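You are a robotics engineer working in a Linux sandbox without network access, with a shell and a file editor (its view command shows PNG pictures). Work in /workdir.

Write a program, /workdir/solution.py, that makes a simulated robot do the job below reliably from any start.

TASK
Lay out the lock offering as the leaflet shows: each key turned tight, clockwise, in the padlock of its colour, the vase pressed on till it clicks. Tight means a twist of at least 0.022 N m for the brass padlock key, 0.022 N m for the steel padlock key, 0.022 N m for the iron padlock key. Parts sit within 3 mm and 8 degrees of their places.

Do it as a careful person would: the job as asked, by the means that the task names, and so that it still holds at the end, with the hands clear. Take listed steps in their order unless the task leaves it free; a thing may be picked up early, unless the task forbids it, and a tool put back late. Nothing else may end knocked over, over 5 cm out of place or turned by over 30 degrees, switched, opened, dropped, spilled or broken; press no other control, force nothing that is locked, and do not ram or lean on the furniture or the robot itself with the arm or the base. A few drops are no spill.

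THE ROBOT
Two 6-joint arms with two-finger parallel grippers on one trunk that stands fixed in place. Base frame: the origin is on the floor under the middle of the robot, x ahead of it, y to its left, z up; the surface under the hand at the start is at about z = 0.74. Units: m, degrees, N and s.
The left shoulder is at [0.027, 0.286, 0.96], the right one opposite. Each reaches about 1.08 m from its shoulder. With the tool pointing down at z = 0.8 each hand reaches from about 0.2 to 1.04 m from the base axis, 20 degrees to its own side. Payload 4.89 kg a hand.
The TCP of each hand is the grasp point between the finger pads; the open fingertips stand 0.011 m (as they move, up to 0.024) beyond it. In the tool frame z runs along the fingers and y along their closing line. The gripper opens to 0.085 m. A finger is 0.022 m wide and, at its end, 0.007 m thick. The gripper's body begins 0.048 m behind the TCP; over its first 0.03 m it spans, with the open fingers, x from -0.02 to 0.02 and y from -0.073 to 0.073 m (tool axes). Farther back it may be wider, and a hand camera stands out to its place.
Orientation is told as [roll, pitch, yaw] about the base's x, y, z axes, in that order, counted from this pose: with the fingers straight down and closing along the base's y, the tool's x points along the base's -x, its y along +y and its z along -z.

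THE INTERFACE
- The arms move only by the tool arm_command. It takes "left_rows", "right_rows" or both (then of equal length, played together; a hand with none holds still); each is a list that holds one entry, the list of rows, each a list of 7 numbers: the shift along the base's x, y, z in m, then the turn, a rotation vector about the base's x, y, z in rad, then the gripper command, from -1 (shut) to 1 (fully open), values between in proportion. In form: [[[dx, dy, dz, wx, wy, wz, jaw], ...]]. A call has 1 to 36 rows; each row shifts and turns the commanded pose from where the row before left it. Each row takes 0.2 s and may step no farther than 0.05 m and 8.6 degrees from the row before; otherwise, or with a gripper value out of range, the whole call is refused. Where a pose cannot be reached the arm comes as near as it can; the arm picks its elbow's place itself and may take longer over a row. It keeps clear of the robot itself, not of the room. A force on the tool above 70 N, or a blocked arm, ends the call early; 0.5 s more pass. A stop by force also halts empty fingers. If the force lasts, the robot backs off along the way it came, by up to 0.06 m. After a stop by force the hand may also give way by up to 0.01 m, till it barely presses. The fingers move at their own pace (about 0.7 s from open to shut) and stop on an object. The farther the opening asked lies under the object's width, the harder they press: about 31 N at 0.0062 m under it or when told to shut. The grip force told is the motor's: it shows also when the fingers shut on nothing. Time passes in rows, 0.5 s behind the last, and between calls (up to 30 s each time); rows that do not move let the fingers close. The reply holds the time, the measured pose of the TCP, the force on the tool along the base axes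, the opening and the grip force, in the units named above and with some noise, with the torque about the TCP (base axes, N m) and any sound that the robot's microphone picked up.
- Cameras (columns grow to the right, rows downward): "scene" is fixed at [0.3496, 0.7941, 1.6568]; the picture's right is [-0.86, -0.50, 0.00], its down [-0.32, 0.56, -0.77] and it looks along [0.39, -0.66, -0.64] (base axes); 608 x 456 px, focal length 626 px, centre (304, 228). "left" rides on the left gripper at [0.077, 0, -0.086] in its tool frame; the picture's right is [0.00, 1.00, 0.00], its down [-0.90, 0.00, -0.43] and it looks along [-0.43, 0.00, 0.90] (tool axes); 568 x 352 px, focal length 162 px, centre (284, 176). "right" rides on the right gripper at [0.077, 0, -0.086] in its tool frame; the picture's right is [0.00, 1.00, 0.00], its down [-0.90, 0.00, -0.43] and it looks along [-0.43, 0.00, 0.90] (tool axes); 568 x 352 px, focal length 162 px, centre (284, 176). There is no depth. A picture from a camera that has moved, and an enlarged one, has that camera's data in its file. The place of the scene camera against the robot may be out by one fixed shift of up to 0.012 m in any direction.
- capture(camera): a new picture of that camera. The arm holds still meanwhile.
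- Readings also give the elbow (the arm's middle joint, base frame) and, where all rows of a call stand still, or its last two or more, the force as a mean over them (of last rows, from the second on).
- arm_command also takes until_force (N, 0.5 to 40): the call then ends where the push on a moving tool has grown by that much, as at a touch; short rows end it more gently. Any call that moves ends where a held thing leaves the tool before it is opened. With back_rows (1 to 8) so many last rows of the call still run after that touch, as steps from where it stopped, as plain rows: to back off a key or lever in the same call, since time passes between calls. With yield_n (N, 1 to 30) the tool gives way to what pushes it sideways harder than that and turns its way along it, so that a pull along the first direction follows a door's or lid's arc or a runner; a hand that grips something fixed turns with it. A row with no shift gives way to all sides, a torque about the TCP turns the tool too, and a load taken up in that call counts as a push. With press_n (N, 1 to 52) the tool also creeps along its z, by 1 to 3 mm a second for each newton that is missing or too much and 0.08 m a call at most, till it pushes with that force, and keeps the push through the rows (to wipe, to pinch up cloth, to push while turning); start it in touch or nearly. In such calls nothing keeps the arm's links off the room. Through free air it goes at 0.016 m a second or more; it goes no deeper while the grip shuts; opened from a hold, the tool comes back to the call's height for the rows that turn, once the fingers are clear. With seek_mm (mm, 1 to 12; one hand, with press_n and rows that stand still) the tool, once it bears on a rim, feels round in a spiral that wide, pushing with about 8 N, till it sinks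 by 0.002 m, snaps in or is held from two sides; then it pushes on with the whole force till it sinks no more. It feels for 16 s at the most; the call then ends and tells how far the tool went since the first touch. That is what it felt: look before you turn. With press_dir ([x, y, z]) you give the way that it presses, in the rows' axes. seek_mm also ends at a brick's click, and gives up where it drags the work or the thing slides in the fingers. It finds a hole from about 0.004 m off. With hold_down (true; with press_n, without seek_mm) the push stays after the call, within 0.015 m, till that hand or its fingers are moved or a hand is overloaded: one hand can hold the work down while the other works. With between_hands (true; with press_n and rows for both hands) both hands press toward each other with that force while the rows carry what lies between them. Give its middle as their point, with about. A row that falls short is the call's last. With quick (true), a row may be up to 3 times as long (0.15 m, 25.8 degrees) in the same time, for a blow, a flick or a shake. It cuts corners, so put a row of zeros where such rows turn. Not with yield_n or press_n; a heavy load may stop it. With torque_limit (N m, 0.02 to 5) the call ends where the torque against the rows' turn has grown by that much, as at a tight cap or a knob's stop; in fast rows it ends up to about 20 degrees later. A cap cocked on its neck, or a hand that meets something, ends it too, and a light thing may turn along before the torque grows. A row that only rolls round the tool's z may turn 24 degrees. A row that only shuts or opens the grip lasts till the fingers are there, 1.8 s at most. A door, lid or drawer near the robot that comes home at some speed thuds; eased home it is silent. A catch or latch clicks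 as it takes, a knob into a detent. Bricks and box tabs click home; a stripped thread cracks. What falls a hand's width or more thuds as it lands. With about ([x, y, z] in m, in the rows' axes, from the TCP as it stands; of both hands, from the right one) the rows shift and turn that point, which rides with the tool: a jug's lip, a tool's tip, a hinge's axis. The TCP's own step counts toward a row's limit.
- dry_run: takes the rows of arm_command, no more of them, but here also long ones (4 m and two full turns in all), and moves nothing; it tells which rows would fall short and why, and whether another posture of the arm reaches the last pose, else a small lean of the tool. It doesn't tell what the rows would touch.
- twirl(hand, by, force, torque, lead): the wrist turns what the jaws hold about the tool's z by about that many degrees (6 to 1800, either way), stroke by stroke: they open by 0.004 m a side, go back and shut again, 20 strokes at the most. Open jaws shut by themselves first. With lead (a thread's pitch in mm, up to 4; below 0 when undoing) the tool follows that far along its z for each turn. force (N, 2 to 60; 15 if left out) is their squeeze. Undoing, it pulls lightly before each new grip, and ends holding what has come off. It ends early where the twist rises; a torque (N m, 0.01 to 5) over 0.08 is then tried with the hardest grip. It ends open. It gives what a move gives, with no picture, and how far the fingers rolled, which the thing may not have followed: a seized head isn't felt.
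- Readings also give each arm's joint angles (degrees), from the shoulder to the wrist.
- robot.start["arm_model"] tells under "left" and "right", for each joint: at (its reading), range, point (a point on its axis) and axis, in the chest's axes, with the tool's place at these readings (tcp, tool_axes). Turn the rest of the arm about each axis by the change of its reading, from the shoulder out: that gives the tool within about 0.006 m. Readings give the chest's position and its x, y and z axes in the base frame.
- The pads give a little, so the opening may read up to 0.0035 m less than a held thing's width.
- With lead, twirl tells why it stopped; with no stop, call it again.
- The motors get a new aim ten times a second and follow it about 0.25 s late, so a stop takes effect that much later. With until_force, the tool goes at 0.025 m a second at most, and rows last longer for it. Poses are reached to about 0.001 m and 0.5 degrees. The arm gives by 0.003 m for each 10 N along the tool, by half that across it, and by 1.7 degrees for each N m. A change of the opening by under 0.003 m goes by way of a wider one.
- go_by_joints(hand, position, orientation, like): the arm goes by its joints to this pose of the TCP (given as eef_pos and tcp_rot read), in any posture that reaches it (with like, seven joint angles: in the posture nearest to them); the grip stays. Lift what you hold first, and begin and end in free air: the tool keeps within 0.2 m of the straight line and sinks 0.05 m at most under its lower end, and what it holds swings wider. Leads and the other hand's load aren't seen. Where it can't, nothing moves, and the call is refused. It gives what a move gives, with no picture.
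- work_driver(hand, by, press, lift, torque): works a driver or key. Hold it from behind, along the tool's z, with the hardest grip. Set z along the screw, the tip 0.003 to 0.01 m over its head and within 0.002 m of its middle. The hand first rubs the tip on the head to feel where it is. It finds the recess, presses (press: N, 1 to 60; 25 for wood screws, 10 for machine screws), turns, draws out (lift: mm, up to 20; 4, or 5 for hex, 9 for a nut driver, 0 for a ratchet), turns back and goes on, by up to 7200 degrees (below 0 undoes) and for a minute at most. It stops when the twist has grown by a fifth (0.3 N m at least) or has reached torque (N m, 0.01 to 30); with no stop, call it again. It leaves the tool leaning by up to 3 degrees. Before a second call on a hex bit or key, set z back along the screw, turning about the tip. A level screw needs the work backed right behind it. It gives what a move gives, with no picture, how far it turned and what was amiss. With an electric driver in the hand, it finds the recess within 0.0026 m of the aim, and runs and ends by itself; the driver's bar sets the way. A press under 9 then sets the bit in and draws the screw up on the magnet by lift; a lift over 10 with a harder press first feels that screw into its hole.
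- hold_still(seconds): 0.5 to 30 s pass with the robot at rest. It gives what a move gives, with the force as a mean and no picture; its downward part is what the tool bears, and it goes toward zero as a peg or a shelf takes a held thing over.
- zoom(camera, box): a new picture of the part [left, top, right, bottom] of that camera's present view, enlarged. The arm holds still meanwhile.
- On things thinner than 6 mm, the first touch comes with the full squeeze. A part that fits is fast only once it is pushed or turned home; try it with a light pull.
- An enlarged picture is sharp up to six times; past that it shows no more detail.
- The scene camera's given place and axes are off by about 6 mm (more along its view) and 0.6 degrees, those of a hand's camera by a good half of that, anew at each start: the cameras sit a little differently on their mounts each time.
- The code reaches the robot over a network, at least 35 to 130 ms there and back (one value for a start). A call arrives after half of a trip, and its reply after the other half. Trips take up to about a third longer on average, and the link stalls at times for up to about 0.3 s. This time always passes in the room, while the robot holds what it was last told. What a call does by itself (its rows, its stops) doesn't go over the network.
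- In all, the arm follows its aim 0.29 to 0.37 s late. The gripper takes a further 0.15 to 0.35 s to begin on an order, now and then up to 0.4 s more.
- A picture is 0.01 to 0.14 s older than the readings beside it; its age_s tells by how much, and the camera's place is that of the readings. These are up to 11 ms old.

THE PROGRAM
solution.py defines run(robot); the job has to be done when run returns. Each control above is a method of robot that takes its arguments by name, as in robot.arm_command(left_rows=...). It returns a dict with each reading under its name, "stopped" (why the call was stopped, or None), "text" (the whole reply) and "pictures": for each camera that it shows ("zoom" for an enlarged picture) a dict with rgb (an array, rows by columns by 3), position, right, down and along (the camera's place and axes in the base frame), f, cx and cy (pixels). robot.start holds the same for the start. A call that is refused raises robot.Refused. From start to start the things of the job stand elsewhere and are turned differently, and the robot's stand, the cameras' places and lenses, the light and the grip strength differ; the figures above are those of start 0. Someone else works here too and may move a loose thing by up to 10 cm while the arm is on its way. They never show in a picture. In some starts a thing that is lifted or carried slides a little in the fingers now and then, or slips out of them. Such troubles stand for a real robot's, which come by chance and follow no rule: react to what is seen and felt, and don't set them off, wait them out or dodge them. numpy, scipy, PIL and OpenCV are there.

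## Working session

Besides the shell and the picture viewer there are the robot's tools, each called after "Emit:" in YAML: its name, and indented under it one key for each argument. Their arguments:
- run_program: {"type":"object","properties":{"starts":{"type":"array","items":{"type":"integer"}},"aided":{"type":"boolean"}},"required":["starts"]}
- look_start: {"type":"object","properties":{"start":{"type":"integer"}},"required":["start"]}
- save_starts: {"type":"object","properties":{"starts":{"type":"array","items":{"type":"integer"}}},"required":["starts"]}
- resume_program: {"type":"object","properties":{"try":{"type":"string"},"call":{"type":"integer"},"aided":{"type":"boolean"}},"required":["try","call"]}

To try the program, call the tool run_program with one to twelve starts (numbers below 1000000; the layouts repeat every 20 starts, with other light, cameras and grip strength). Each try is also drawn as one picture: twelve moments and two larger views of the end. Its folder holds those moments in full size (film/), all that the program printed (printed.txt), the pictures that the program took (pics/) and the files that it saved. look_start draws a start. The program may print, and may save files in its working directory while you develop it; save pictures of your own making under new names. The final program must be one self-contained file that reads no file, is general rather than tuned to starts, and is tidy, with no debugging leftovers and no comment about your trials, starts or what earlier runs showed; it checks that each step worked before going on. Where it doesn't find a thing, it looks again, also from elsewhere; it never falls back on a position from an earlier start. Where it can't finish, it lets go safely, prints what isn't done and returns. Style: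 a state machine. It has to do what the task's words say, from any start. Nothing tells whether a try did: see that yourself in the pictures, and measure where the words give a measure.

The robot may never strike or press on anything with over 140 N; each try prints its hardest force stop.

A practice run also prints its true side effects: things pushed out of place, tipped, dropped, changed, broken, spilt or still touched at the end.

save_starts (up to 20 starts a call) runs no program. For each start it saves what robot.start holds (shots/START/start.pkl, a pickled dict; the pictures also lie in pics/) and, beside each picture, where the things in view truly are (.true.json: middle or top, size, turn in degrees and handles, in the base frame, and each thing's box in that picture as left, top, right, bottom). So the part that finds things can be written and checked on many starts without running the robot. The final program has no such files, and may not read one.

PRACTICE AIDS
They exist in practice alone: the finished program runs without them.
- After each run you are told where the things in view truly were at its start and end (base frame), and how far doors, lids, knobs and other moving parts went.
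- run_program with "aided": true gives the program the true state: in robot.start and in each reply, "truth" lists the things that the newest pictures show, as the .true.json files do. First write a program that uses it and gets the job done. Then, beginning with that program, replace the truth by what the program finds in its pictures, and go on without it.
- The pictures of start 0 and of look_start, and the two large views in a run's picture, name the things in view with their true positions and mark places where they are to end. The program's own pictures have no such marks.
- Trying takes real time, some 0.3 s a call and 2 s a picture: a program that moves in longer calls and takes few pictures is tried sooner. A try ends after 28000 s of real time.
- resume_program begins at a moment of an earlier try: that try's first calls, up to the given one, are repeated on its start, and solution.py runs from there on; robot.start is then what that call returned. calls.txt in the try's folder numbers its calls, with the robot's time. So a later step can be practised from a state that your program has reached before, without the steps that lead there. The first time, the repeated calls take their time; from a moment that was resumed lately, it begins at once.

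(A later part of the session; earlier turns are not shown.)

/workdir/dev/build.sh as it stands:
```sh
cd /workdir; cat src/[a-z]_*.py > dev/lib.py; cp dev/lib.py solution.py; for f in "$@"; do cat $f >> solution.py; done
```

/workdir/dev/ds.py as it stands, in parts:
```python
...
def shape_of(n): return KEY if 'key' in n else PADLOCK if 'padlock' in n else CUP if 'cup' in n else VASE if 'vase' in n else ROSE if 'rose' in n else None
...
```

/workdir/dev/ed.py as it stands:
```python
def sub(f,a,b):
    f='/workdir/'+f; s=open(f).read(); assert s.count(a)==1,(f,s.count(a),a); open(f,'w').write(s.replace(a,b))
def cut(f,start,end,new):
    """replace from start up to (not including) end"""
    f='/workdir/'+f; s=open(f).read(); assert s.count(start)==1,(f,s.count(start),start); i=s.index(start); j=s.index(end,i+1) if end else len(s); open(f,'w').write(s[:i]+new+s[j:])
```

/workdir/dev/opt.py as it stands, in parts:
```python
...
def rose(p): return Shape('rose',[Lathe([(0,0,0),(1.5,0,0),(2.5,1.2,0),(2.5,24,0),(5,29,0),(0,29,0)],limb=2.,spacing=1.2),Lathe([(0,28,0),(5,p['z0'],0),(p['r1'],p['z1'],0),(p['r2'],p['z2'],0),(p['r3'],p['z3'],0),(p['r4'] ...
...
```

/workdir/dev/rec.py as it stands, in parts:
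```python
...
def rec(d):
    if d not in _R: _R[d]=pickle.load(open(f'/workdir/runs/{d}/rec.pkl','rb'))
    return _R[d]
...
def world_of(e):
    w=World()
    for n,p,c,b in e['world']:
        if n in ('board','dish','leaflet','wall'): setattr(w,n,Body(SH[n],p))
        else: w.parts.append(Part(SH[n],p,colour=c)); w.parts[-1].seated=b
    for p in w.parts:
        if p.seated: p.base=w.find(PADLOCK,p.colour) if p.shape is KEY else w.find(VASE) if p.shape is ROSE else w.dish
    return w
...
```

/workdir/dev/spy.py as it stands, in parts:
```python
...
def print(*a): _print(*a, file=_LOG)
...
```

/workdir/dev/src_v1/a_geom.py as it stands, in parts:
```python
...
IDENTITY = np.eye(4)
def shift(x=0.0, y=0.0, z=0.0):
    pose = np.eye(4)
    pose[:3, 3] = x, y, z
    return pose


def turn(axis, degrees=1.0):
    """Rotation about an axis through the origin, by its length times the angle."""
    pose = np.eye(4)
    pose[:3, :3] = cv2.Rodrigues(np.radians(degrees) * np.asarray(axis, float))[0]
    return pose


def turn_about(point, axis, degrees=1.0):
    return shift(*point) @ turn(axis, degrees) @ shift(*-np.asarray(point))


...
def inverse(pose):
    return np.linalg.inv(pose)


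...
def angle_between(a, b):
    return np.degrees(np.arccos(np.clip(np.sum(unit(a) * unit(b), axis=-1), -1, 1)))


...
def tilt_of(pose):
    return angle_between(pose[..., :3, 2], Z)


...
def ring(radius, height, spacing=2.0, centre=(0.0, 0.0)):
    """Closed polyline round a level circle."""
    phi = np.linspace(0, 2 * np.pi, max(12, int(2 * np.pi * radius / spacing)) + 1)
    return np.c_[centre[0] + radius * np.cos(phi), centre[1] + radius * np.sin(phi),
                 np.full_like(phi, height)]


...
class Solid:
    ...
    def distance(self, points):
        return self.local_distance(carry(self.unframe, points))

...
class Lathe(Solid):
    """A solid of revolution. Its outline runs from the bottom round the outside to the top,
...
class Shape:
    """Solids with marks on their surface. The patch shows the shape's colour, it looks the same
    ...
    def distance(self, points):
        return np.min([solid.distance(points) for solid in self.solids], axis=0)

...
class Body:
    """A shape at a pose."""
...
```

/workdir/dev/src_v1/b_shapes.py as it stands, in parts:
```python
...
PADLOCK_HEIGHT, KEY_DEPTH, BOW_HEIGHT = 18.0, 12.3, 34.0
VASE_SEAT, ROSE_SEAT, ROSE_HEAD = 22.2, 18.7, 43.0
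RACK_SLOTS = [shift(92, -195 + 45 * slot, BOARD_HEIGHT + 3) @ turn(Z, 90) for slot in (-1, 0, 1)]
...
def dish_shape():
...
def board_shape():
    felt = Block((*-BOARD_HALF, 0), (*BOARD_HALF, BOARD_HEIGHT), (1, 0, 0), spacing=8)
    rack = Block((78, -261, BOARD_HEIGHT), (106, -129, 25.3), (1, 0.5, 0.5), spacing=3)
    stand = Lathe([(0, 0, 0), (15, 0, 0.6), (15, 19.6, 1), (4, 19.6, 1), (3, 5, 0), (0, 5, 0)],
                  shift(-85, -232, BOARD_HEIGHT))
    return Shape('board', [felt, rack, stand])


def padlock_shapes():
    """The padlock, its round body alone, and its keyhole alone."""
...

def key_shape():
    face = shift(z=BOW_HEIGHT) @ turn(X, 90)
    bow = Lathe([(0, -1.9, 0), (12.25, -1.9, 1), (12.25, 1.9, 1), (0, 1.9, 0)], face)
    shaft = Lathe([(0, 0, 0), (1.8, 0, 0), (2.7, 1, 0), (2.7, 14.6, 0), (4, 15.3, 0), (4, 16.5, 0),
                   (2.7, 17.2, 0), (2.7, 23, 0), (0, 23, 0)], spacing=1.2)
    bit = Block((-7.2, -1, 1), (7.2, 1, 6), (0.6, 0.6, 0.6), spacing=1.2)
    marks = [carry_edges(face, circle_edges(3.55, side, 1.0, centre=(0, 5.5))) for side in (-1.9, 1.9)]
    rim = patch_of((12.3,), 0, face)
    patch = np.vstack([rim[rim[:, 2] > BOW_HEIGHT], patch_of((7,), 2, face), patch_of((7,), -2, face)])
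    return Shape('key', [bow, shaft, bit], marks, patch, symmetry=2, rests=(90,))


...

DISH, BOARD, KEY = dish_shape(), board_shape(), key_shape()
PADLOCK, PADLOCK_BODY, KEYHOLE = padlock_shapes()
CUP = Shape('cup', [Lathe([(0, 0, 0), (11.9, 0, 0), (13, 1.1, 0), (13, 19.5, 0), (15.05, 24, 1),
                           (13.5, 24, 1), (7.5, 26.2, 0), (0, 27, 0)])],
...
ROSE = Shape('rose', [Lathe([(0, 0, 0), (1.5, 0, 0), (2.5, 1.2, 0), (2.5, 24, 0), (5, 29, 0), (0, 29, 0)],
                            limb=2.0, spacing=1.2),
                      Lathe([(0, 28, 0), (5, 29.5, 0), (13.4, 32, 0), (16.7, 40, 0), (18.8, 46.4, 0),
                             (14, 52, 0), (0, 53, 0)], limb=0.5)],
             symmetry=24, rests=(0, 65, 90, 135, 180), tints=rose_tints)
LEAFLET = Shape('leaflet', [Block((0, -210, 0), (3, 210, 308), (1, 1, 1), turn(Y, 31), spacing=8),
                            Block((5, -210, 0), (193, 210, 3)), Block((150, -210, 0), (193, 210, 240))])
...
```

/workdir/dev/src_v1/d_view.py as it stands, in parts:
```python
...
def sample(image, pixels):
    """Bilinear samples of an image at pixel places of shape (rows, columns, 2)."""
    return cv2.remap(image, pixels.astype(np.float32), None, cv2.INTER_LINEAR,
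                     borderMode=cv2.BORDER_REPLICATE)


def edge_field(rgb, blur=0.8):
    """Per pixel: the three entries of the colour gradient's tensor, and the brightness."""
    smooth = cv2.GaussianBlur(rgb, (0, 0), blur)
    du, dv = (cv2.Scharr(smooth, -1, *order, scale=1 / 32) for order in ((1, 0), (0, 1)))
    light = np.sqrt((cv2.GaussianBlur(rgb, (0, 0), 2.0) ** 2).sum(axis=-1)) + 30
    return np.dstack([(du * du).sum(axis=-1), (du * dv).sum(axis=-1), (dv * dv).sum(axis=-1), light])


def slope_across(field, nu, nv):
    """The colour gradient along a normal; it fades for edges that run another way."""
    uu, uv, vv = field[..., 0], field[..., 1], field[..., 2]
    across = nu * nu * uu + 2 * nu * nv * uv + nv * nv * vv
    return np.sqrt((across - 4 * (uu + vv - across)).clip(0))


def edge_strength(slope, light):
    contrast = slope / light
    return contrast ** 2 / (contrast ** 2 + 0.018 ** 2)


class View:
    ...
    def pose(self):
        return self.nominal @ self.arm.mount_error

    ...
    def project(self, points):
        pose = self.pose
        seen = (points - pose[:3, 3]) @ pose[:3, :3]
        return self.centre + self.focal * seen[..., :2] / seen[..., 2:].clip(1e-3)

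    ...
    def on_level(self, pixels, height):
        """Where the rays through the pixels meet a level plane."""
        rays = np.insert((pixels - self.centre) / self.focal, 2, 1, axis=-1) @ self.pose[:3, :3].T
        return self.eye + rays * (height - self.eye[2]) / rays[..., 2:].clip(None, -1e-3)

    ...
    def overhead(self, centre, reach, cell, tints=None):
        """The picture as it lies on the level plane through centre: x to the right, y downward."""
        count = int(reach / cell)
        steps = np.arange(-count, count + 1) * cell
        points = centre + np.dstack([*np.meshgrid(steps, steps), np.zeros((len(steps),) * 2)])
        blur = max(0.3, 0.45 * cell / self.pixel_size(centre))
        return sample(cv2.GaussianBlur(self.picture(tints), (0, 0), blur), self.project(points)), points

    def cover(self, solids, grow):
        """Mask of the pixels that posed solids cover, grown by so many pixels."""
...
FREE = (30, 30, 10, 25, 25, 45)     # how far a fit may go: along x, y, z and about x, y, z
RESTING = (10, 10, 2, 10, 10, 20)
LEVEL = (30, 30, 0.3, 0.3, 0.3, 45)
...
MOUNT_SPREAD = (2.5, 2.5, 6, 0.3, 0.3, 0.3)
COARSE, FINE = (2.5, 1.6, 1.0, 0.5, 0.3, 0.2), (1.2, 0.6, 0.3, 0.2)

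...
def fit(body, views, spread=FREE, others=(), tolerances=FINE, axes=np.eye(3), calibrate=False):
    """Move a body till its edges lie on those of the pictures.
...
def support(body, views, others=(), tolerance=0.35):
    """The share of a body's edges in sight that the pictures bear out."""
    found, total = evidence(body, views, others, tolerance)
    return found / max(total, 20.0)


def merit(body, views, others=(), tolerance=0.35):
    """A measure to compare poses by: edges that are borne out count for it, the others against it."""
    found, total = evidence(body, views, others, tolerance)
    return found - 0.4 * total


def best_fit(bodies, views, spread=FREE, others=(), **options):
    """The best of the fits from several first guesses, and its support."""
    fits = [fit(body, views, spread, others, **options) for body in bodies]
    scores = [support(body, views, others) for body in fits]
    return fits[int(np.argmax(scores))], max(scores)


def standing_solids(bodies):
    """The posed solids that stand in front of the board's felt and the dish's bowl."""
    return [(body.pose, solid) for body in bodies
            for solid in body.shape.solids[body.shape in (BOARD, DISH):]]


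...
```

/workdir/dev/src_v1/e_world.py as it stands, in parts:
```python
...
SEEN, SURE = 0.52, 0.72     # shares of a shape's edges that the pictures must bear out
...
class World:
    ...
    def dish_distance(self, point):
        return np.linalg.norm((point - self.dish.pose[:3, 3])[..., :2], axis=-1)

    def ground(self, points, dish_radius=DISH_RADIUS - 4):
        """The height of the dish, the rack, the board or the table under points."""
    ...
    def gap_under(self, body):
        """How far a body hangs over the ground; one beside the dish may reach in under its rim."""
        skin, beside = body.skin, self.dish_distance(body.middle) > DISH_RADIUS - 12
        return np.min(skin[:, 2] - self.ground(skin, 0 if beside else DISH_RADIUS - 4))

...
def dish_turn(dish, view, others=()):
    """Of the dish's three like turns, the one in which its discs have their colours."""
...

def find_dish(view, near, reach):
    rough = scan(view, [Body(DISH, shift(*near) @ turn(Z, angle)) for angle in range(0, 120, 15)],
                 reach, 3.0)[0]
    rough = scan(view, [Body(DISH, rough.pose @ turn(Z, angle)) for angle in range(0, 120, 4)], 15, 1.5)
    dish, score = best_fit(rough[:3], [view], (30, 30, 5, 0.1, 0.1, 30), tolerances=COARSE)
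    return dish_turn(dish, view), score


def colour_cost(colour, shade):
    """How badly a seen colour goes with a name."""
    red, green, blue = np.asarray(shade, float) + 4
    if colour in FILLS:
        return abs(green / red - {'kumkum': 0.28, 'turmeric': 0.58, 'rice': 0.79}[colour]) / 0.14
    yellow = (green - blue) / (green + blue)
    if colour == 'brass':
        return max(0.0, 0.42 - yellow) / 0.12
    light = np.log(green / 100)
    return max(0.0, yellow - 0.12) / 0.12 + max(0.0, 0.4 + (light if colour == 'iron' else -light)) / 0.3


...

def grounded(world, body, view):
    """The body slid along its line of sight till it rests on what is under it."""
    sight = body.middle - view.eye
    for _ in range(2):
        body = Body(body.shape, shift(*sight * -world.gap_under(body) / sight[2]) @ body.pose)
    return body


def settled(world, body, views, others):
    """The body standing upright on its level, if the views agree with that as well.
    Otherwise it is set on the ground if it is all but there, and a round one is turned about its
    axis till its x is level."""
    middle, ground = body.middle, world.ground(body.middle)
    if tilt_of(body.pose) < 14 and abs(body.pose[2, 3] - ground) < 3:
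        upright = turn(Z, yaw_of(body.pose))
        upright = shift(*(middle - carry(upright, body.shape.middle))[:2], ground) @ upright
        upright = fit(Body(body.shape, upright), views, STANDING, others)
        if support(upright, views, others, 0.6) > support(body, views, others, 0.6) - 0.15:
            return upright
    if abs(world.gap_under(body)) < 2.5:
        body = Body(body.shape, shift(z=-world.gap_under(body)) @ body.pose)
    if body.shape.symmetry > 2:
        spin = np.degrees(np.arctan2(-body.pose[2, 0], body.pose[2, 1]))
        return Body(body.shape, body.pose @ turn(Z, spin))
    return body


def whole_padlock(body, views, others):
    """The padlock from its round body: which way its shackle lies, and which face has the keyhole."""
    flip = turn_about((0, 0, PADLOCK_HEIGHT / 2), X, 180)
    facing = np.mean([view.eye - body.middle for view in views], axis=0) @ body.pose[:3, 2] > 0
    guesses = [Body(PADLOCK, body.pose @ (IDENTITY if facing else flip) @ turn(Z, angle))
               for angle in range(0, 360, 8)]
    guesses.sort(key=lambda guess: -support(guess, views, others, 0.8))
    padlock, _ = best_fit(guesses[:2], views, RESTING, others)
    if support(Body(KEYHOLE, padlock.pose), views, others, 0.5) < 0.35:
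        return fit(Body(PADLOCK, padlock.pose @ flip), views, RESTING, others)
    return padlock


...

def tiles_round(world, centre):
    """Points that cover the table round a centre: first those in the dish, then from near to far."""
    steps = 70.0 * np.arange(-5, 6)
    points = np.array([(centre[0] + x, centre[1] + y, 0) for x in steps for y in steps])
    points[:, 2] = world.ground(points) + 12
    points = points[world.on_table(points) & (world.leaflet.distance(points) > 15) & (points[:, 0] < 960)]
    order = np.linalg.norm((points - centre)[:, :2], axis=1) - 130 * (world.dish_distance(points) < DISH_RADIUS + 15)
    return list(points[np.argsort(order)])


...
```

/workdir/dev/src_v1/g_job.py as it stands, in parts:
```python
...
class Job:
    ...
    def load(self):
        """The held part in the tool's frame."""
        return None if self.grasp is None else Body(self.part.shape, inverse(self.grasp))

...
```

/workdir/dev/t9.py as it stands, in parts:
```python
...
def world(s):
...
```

```bash
cd /workdir/dev; python3 - <<'E'
from ed import *
cut('src/d_view.py', "def standing_solids(bodies):", None, '''WAYS = 12       # the directions of edges that a scan tells apart


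def level_cells(view, points, tangents, centre, cell):
    """Where a view sees edge samples on the level through centre: their cells and directions."""
    here, ahead = (view.on_level(view.project(points + s * tangents), centre[2])[:, :2] for s in (0, 0.1))
    way = np.arctan2(*(ahead - here).T[::-1]) / np.pi + 0.5
    return np.rint((here - centre[:2]) / cell).astype(int), np.rint(way * WAYS).astype(int) % WAYS


def edge_maps(view, centre, count, cell, tints, others):
    """For each direction, the cells round centre in which the view has an edge of no known body."""
    picture, points = view.overhead(centre, (count + 0.5) * cell, cell, tints)
    field, pixels = edge_field(picture, 0.6), view.project(points)
    screens = [*view.screens, *(body for body in others if body.shape is LEAFLET)]
    covered = view.cover([(body.pose, solid) for body in screens for solid in body.shape.solids[:8]], 3)
    shown = np.all((pixels > 1) & (pixels < view.size - 2), axis=-1) & (sample(np.uint8(covered), pixels) == 0)
    known = np.zeros((WAYS, *shown.shape), np.uint8)
    for body in () if tints else others:
        edges = body.edges(view.eye)
        for along in range(-2, 3):
            cells, way = level_cells(view, edges[:, :3] + along * cell * edges[:, 3:6], edges[:, 3:6], centre, cell)
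            near = np.abs(cells).max(axis=1, initial=0) <= count
            known[way[near], count + cells[near, 1], count + cells[near, 0]] = 1
    known |= np.roll(known, 1, axis=0) | np.roll(known, -1, axis=0)
    block, maps = np.ones((3, 3)), []
    for way, angle in enumerate(np.arange(WAYS) * np.pi / WAYS):
        strength = edge_strength(slope_across(field, np.cos(angle), np.sin(angle)), 1.5 * field[..., 3])
        maps.append(cv2.dilate(strength * shown * (1 - 0.8 * cv2.dilate(known[way], block)), block))
    return np.float32(maps - 0.7 * np.mean(maps, axis=0))


def scan(views, bodies, reach, cell, others=(), rises=(0,)):
    """Slide bodies that share their middle up to reach over each of some levels round it;
    gives each at the place where its edges agree best with the views, with a score."""
    shape, centre, span = bodies[0].shape, bodies[0].middle, int(reach / cell)
    room = int(np.linalg.norm(shape.high - shape.low) / cell * 0.75)
    volumes = np.zeros((len(bodies), len(rises), 2 * span + 1, 2 * span + 1), np.float32)
    for view in views:
        windows = np.lib.stride_tricks.sliding_window_view(
            edge_maps(view, centre, room + span, cell, shape.tints, others), (2 * span + 1,) * 2, axis=(1, 2))
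        parallax, _ = level_cells(view, centre + np.outer(rises, Z), X, centre, cell)
        for body, volume in zip(bodies, volumes):
            edges = body.edges(view.eye)
            edges = edges[::len(edges) // 90 + 1]
            cells, way = level_cells(view, edges[:, :3], edges[:, 3:6], centre, cell)
            columns, rows = (room + cells.clip(-room, room)).T
            scores = np.tensordot(np.float32(edges[:, 6] / edges[:, 6].sum()), windows[way, rows, columns], 1)
            scores = cv2.GaussianBlur(scores, (3, 3), 0)
            volume += [np.roll(scores, -step[::-1], axis=(0, 1)) for step in parallax]
    found = []
    for body, volume in zip(bodies, volumes):
        level, row, column = np.unravel_index(np.argmax(volume), volume.shape)
        moved = shift((column - span) * cell, (row - span) * cell, rises[level]) @ body.pose
        found.append((volume.max() / len(views), Body(shape, moved)))
    return found


''')
sub('src/d_view.py', '''def best_fit(bodies, views, spread=FREE, others=(), **options):
    """The best of the fits from several first guesses, and its support."""
    fits = [fit(body, views, spread, others, **options) for body in bodies]
    scores = [support(body, views, others) for body in fits]
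    return fits[int(np.argmax(scores))], max(scores)
''', '''def best_fit(bodies, views, spread=FREE, others=(), **options):
    """The best of the fits from several first guesses, and its support."""
    fits = [fit(body, views, spread, others, **options) for body in bodies]
    best = max(fits, key=lambda body: merit(body, views, others))
    return best, support(best, views, others)
''')
cut('src/e_world.py', "def find_dish(view, near, reach):", "def colour_cost(", '''def find_dish(view, near, reach):
    rough = Body(DISH, shift(*near))
    for step, reach, cell in ((15, reach, 3.0), (4, 15, 1.5)):
        turned = [Body(DISH, rough.pose @ turn(Z, angle)) for angle in range(0, 120, step)]
        _, rough = max(scan([view], turned, reach, cell), key=lambda entry: entry[0])
    dish, score = best_fit([rough], [view], (30, 30, 5, 0.1, 0.1, 30), tolerances=COARSE)
    return dish_turn(dish, view), score


''')
cut('src/e_world.py', "def grounded(world, body, view):", "def settled(", "")
cut('src/e_world.py', "def whole_padlock(body, views, others):", "def tiles_round(", '''def leanings(most):
    """Turns that point z in all directions up to a tilt, about 15 degrees apart."""
    return [turn(Z, heading) @ turn(X, tilt) for tilt in range(0, most + 1, 15)
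            for heading in np.linspace(0, 360, max(1, round(24 * np.sin(np.radians(tilt)))), endpoint=False)]


def completed(shape, piece, views, others):
    """The whole padlock or key, from its round body or bow: which way the rest of it points,
    and which face of a padlock has the keyhole."""
    if shape is piece.shape:
        return piece
    flip = turn_about(piece.shape.middle, X, 180)
    facing = (views[0].eye + views[-1].eye - 2 * piece.middle) @ piece.pose[:3, 2] > 0
    frame = inverse(BOW_FRAME) if shape is KEY else IDENTITY if facing else flip
    guesses = [Body(shape, piece.pose @ turn(Z, angle) @ frame) for angle in range(0, 360, 10)]
    guesses.sort(key=lambda guess: -merit(guess, views, others, 0.9))
    body, _ = best_fit(guesses[:3], views, RESTING, others, tolerances=ROUGH)
    if shape is PADLOCK and support(Body(KEYHOLE, body.pose), views, others, 0.5) < 0.35:
        return fit(Body(PADLOCK, body.pose @ flip), views, RESTING, others)
    return body


def plausible(world, body, views, others):
    """Whether the body rests on something, lies in nothing, and is pink only if a rose."""
    points = np.vstack([body.skin, body.middle])
    gap = min(points[:, 2].min() - world.table, *(other.distance(points).min() for other in others))
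    if not -3.5 < gap < 6 or world.gap_under(body) < -12:
        return False
    solid = max(body.shape.solids, key=lambda solid: np.prod(solid.high - solid.low))
    pink = np.hstack([view.picture(rose_tints)[view.cover([(body.pose, solid)], 0), 0] > 30 for view in views])
    return len(pink) > 0 and (pink.mean() > 0.5) == (body.shape is ROSE)


def likely_poses(world, views, point, shape, reach, others):
    """The few unlike poses near a point in which a round shape agrees best with the views."""
    grounds = world.ground(point + ring(reach, 0, 20))
    found = []
    for level in np.arange(grounds.min() + 9, grounds.max() + 38, 16):
        bodies = [Body(shape, shift(*point[:2], level) @ leaning @ shift(*-shape.middle))
                  for leaning in leanings(90 if shape in ROUND_PIECES.values() else 180)]
        found += scan(views, bodies, reach, 1.25, others, (-6, -2, 2, 6))
    unlike = []
    for _, body in sorted(found, key=lambda entry: -entry[0]):
        if len(unlike) < 10 and all(np.linalg.norm(body.middle - other.middle) > 6 or angle_between(
                body.pose[:3, 2], other.pose[:3, 2]) > 20 for other in unlike):
            unlike.append(body)
    return unlike


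def recognise(world, views, point, shapes, reach=25, but=()):
    """The body, among the shapes, that best explains the views near a point, and its support."""
    others = world.bodies(*but)
    found = [(None, 0.0)]
    for shape in shapes:
        guesses = likely_poses(world, views, point, ROUND_PIECES.get(shape, shape), reach, others)
        fits = [fit(guess, views, RESTING, others, ROUGH) for guess in guesses]
        fits.sort(key=lambda body: -merit(body, views, others))
        bodies = [completed(shape, body, views, others) for body in fits[:3]]
        found += [(body, support(body, views, others)) for body in bodies if plausible(world, body, views, others)]
        if max(score for _, score in found) > SURE:
            break
    body, score = max(found, key=lambda entry: entry[1])
    return (settled(world, body, views, others), score) if body else (None, score)


''')
sub('src/d_view.py', "COARSE, FINE = (2.5, 1.6, 1.0, 0.5, 0.3, 0.2), (1.2, 0.6, 0.3, 0.2)", "COARSE, ROUGH, FINE = (2.5, 1.6, 1.0, 0.5, 0.3, 0.2), (1.8, 1.0, 0.5, 0.3), (1.2, 0.6, 0.3, 0.2)")
sub('src/d_view.py', "RESTING = (10, 10, 2, 10, 10, 20)", "RESTING = (10, 10, 4, 10, 10, 20)")
cut('src/b_shapes.py', "def key_shape():", "    shaft = Lathe(", '''def key_shapes():
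    """The key and its bow alone."""
    face = BOW_FRAME
    disc = [(0, -1.9, 0), (12.25, -1.9, 1), (12.25, 1.9, 1), (0, 1.9, 0)]
    bow = Lathe(disc, face)
''')
sub('src/b_shapes.py', "    return Shape('key', [bow, shaft, bit], marks, patch, symmetry=2, rests=(90,))", "    return Shape('key', [bow, shaft, bit], marks, patch, symmetry=2, rests=(94,)), Shape('bow', [Lathe(disc)])")
sub('src/b_shapes.py', "DISH, BOARD, KEY = dish_shape(), board_shape(), key_shape()\nPADLOCK, PADLOCK_BODY, KEYHOLE = padlock_shapes()\n", "DISH, BOARD = dish_shape(), board_shape()\nKEY, BOW = key_shapes()\nPADLOCK, PADLOCK_BODY, KEYHOLE = padlock_shapes()\nROUND_PIECES = {KEY: BOW, PADLOCK: PADLOCK_BODY}\n")
sub('src/b_shapes.py', "VASE_SEAT, ROSE_SEAT", "BOW_FRAME = shift(z=BOW_HEIGHT) @ turn(X, 90)\nVASE_SEAT, ROSE_SEAT")
E
sh build.sh; cat > r3.py <<'E'
# run recognise on the cases of r2.py
from rec import *
import time
from multiprocessing import Pool
def job(c):
    d,i,n,k=c; R=rec(d); e=R['events'][i]; w=world_of(e); t=e['truth'][n]; sh=shape_of(n); c=1e3*np.array(t['centre']); vs=[view(R,x) for x in e['views']]
    but=[p for p in w.parts if p.shape is sh and min(np.linalg.norm(centre(p)-1e3*np.array(u['centre'])) for m,u in e['truth'].items() if shape_of(m) is sh)>6]
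    t0=time.time(); b,s=recognise(w,vs,e['point'],[sh],45,but); dt=time.time()-t0
    if b: n2=min((m for m in e['truth'] if shape_of(m) is sh),key=lambda m:np.linalg.norm(centre(b)-1e3*np.array(e['truth'][m]['centre']))); t=e['truth'][n2]; c=1e3*np.array(t['centre'])
    err=np.linalg.norm(centre(b)-c) if b else 99; ok=err<3 and abs(tilt_of(b.pose)-t['tilt'])<8
    return ok,f"{'ok ' if ok else 'BAD'} {d[4:]}:{i} {n} s {s:.2f} err {err:.1f} tilt {tilt_of(b.pose) if b else 0:.0f}/{t['tilt']} R{w.dish_distance(c):.0f} {dt:.0f}s",b and b.pose,s
if __name__=='__main__':
    C=[c for c in pickle.load(open('cases.pkl','rb')) if len(sys.argv)<2 or sys.argv[1] in c[2]]
    O=Pool(2).map(job,C,4); pickle.dump((C,O),open('found.pkl','wb'))
    for o in O:
        if not o[0] or o[3]<.52: print(o[1])
    print(len(O),sum(o[0] for o in O),np.sort([o[3] for o in O if o[0]]).round(2))
E
export OMP_NUM_THREADS=1; time python3 r3.py
```

```text
BAD start15:199 steel padlock key s 0.31 err 30.2 tilt 32/90 R31 2s
BAD start15:269 steel padlock key s 0.00 err 99.0 tilt 0/90 R31 2s
BAD start15:324 brass padlock key s 0.43 err 55.9 tilt 93/102 R224 2s
BAD start15:265 brass padlock key s 0.00 err 99.0 tilt 0/102 R224 2s
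BAD start15:225 iron padlock key s 0.46 err 55.2 tilt 105/102 R224 2s
BAD start15:300 iron padlock key s 0.40 err 44.2 tilt 79/102 R224 2s
BAD start15:308 iron padlock key s 0.44 err 26.2 tilt 45/94 R119 2s
BAD start17:176 steel padlock key s 0.00 err 99.0 tilt 0/36 R88 2s
ok  start17:181 steel padlock key s 0.48 err 0.4 tilt 90/94 R127 2s
ok  start17:330 iron padlock key s 0.47 err 0.5 tilt 96/94 R127 2s
BAD start17:242 iron padlock key s 0.49 err 4.2 tilt 60/55 R90 2s
ok  start18:199 steel padlock key s 0.51 err 1.1 tilt 77/76 R16 2s
ok  start18:268 steel padlock key s 0.48 err 1.0 tilt 77/76 R16 2s
BAD start18:216 iron padlock key s 0.33 err 64.8 tilt 13/94 R108 2s
ok  start18:391 steel padlock key s 0.45 err 2.0 tilt 88/88 R15 2s
ok  start18:356 steel padlock key s 0.50 err 2.2 tilt 89/88 R15 2s
BAD start2:223 iron padlock key s 0.43 err 48.4 tilt 97/94 R237 2s
BAD start5:160 iron padlock key s 0.47 err 53.4 tilt 108/94 R119 2s
BAD start9:173 steel padlock key s 0.36 err 9.2 tilt 66/81 R43 2s
BAD start9:304 brass padlock key s 0.42 err 15.1 tilt 23/80 R222 2s
ok  start9:245 iron padlock key s 0.51 err 0.5 tilt 96/94 R47 2s
70 56 [0.45 0.47 0.48 0.48 0.5  0.51 0.51 0.52 0.53 0.53 0.53 0.53 0.53 0.54
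 0.54 0.54 0.55 0.55 0.57 0.57 0.57 0.57 0.58 0.6  0.6  0.62 0.62 0.63
 0.63 0.68 0.68 0.68 0.68 0.68 0.7  0.7  0.72 0.73 0.75 0.75 0.76 0.77
 0.78 0.78 0.79 0.79 0.79 0.79 0.8  0.8  0.81 0.83 0.83 0.84 0.88 0.88]
real	1m9.131s
user	2m11.833s
sys	0m0.905s
```

```bash
cd /workdir && ls && wc -l src/*.py && ls dev runs | head -100
```

```text
dev
pics
runs
shots
solution.py
src
start0
v
   302 src/a_geom.py
   117 src/b_shapes.py
   166 src/c_arm.py
   285 src/d_view.py
   294 src/e_world.py
   287 src/f_plan.py
   634 src/g_job.py
  2085 total
dev:
base0.py
base1.py
build.sh
cal0.py
cases.pkl
chaos.py
collect.py
dig.py
dm.py
ds.py
ed.py
found.pkl
hg.py
lib.py
loads.py
meas.py
meas2.py
mont.py
opt.py
ortho0.py
r1.py
r2.py
r3.py
rec.py
spy.py
src_v1
t1.py
t10.py
t2.py
t3.py
t4.py
t5.py
t6.py
t7.py
t8.py
t9.py
tr.sh
x9.npy

runs:
002_start0
003_start0
004_start0
005_start0
006_start9
007_start9
008_start9
009_start9
010_start9
011_start9
012_start9
013_start9
014_start9
015_start0
015_start13
015_start18
015_start4
016_start1
016_start10
016_start11
016_start12
016_start14
016_start16
016_start2
016_start3
016_start5
016_start6
016_start7
016_start8
017_start5
017_start9
018_start0
018_start1
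018_start2
018_start3
018_start4
018_start6
018_start7
018_start8
019_start0
019_start1
019_start10
019_start11
019_start12
019_start13
019_start4
019_start6
020_start14
020_start15
020_start16
020_start17
020_start18
020_start19
020_start2
020_start3
020_start7
021_start7
022_start18
```

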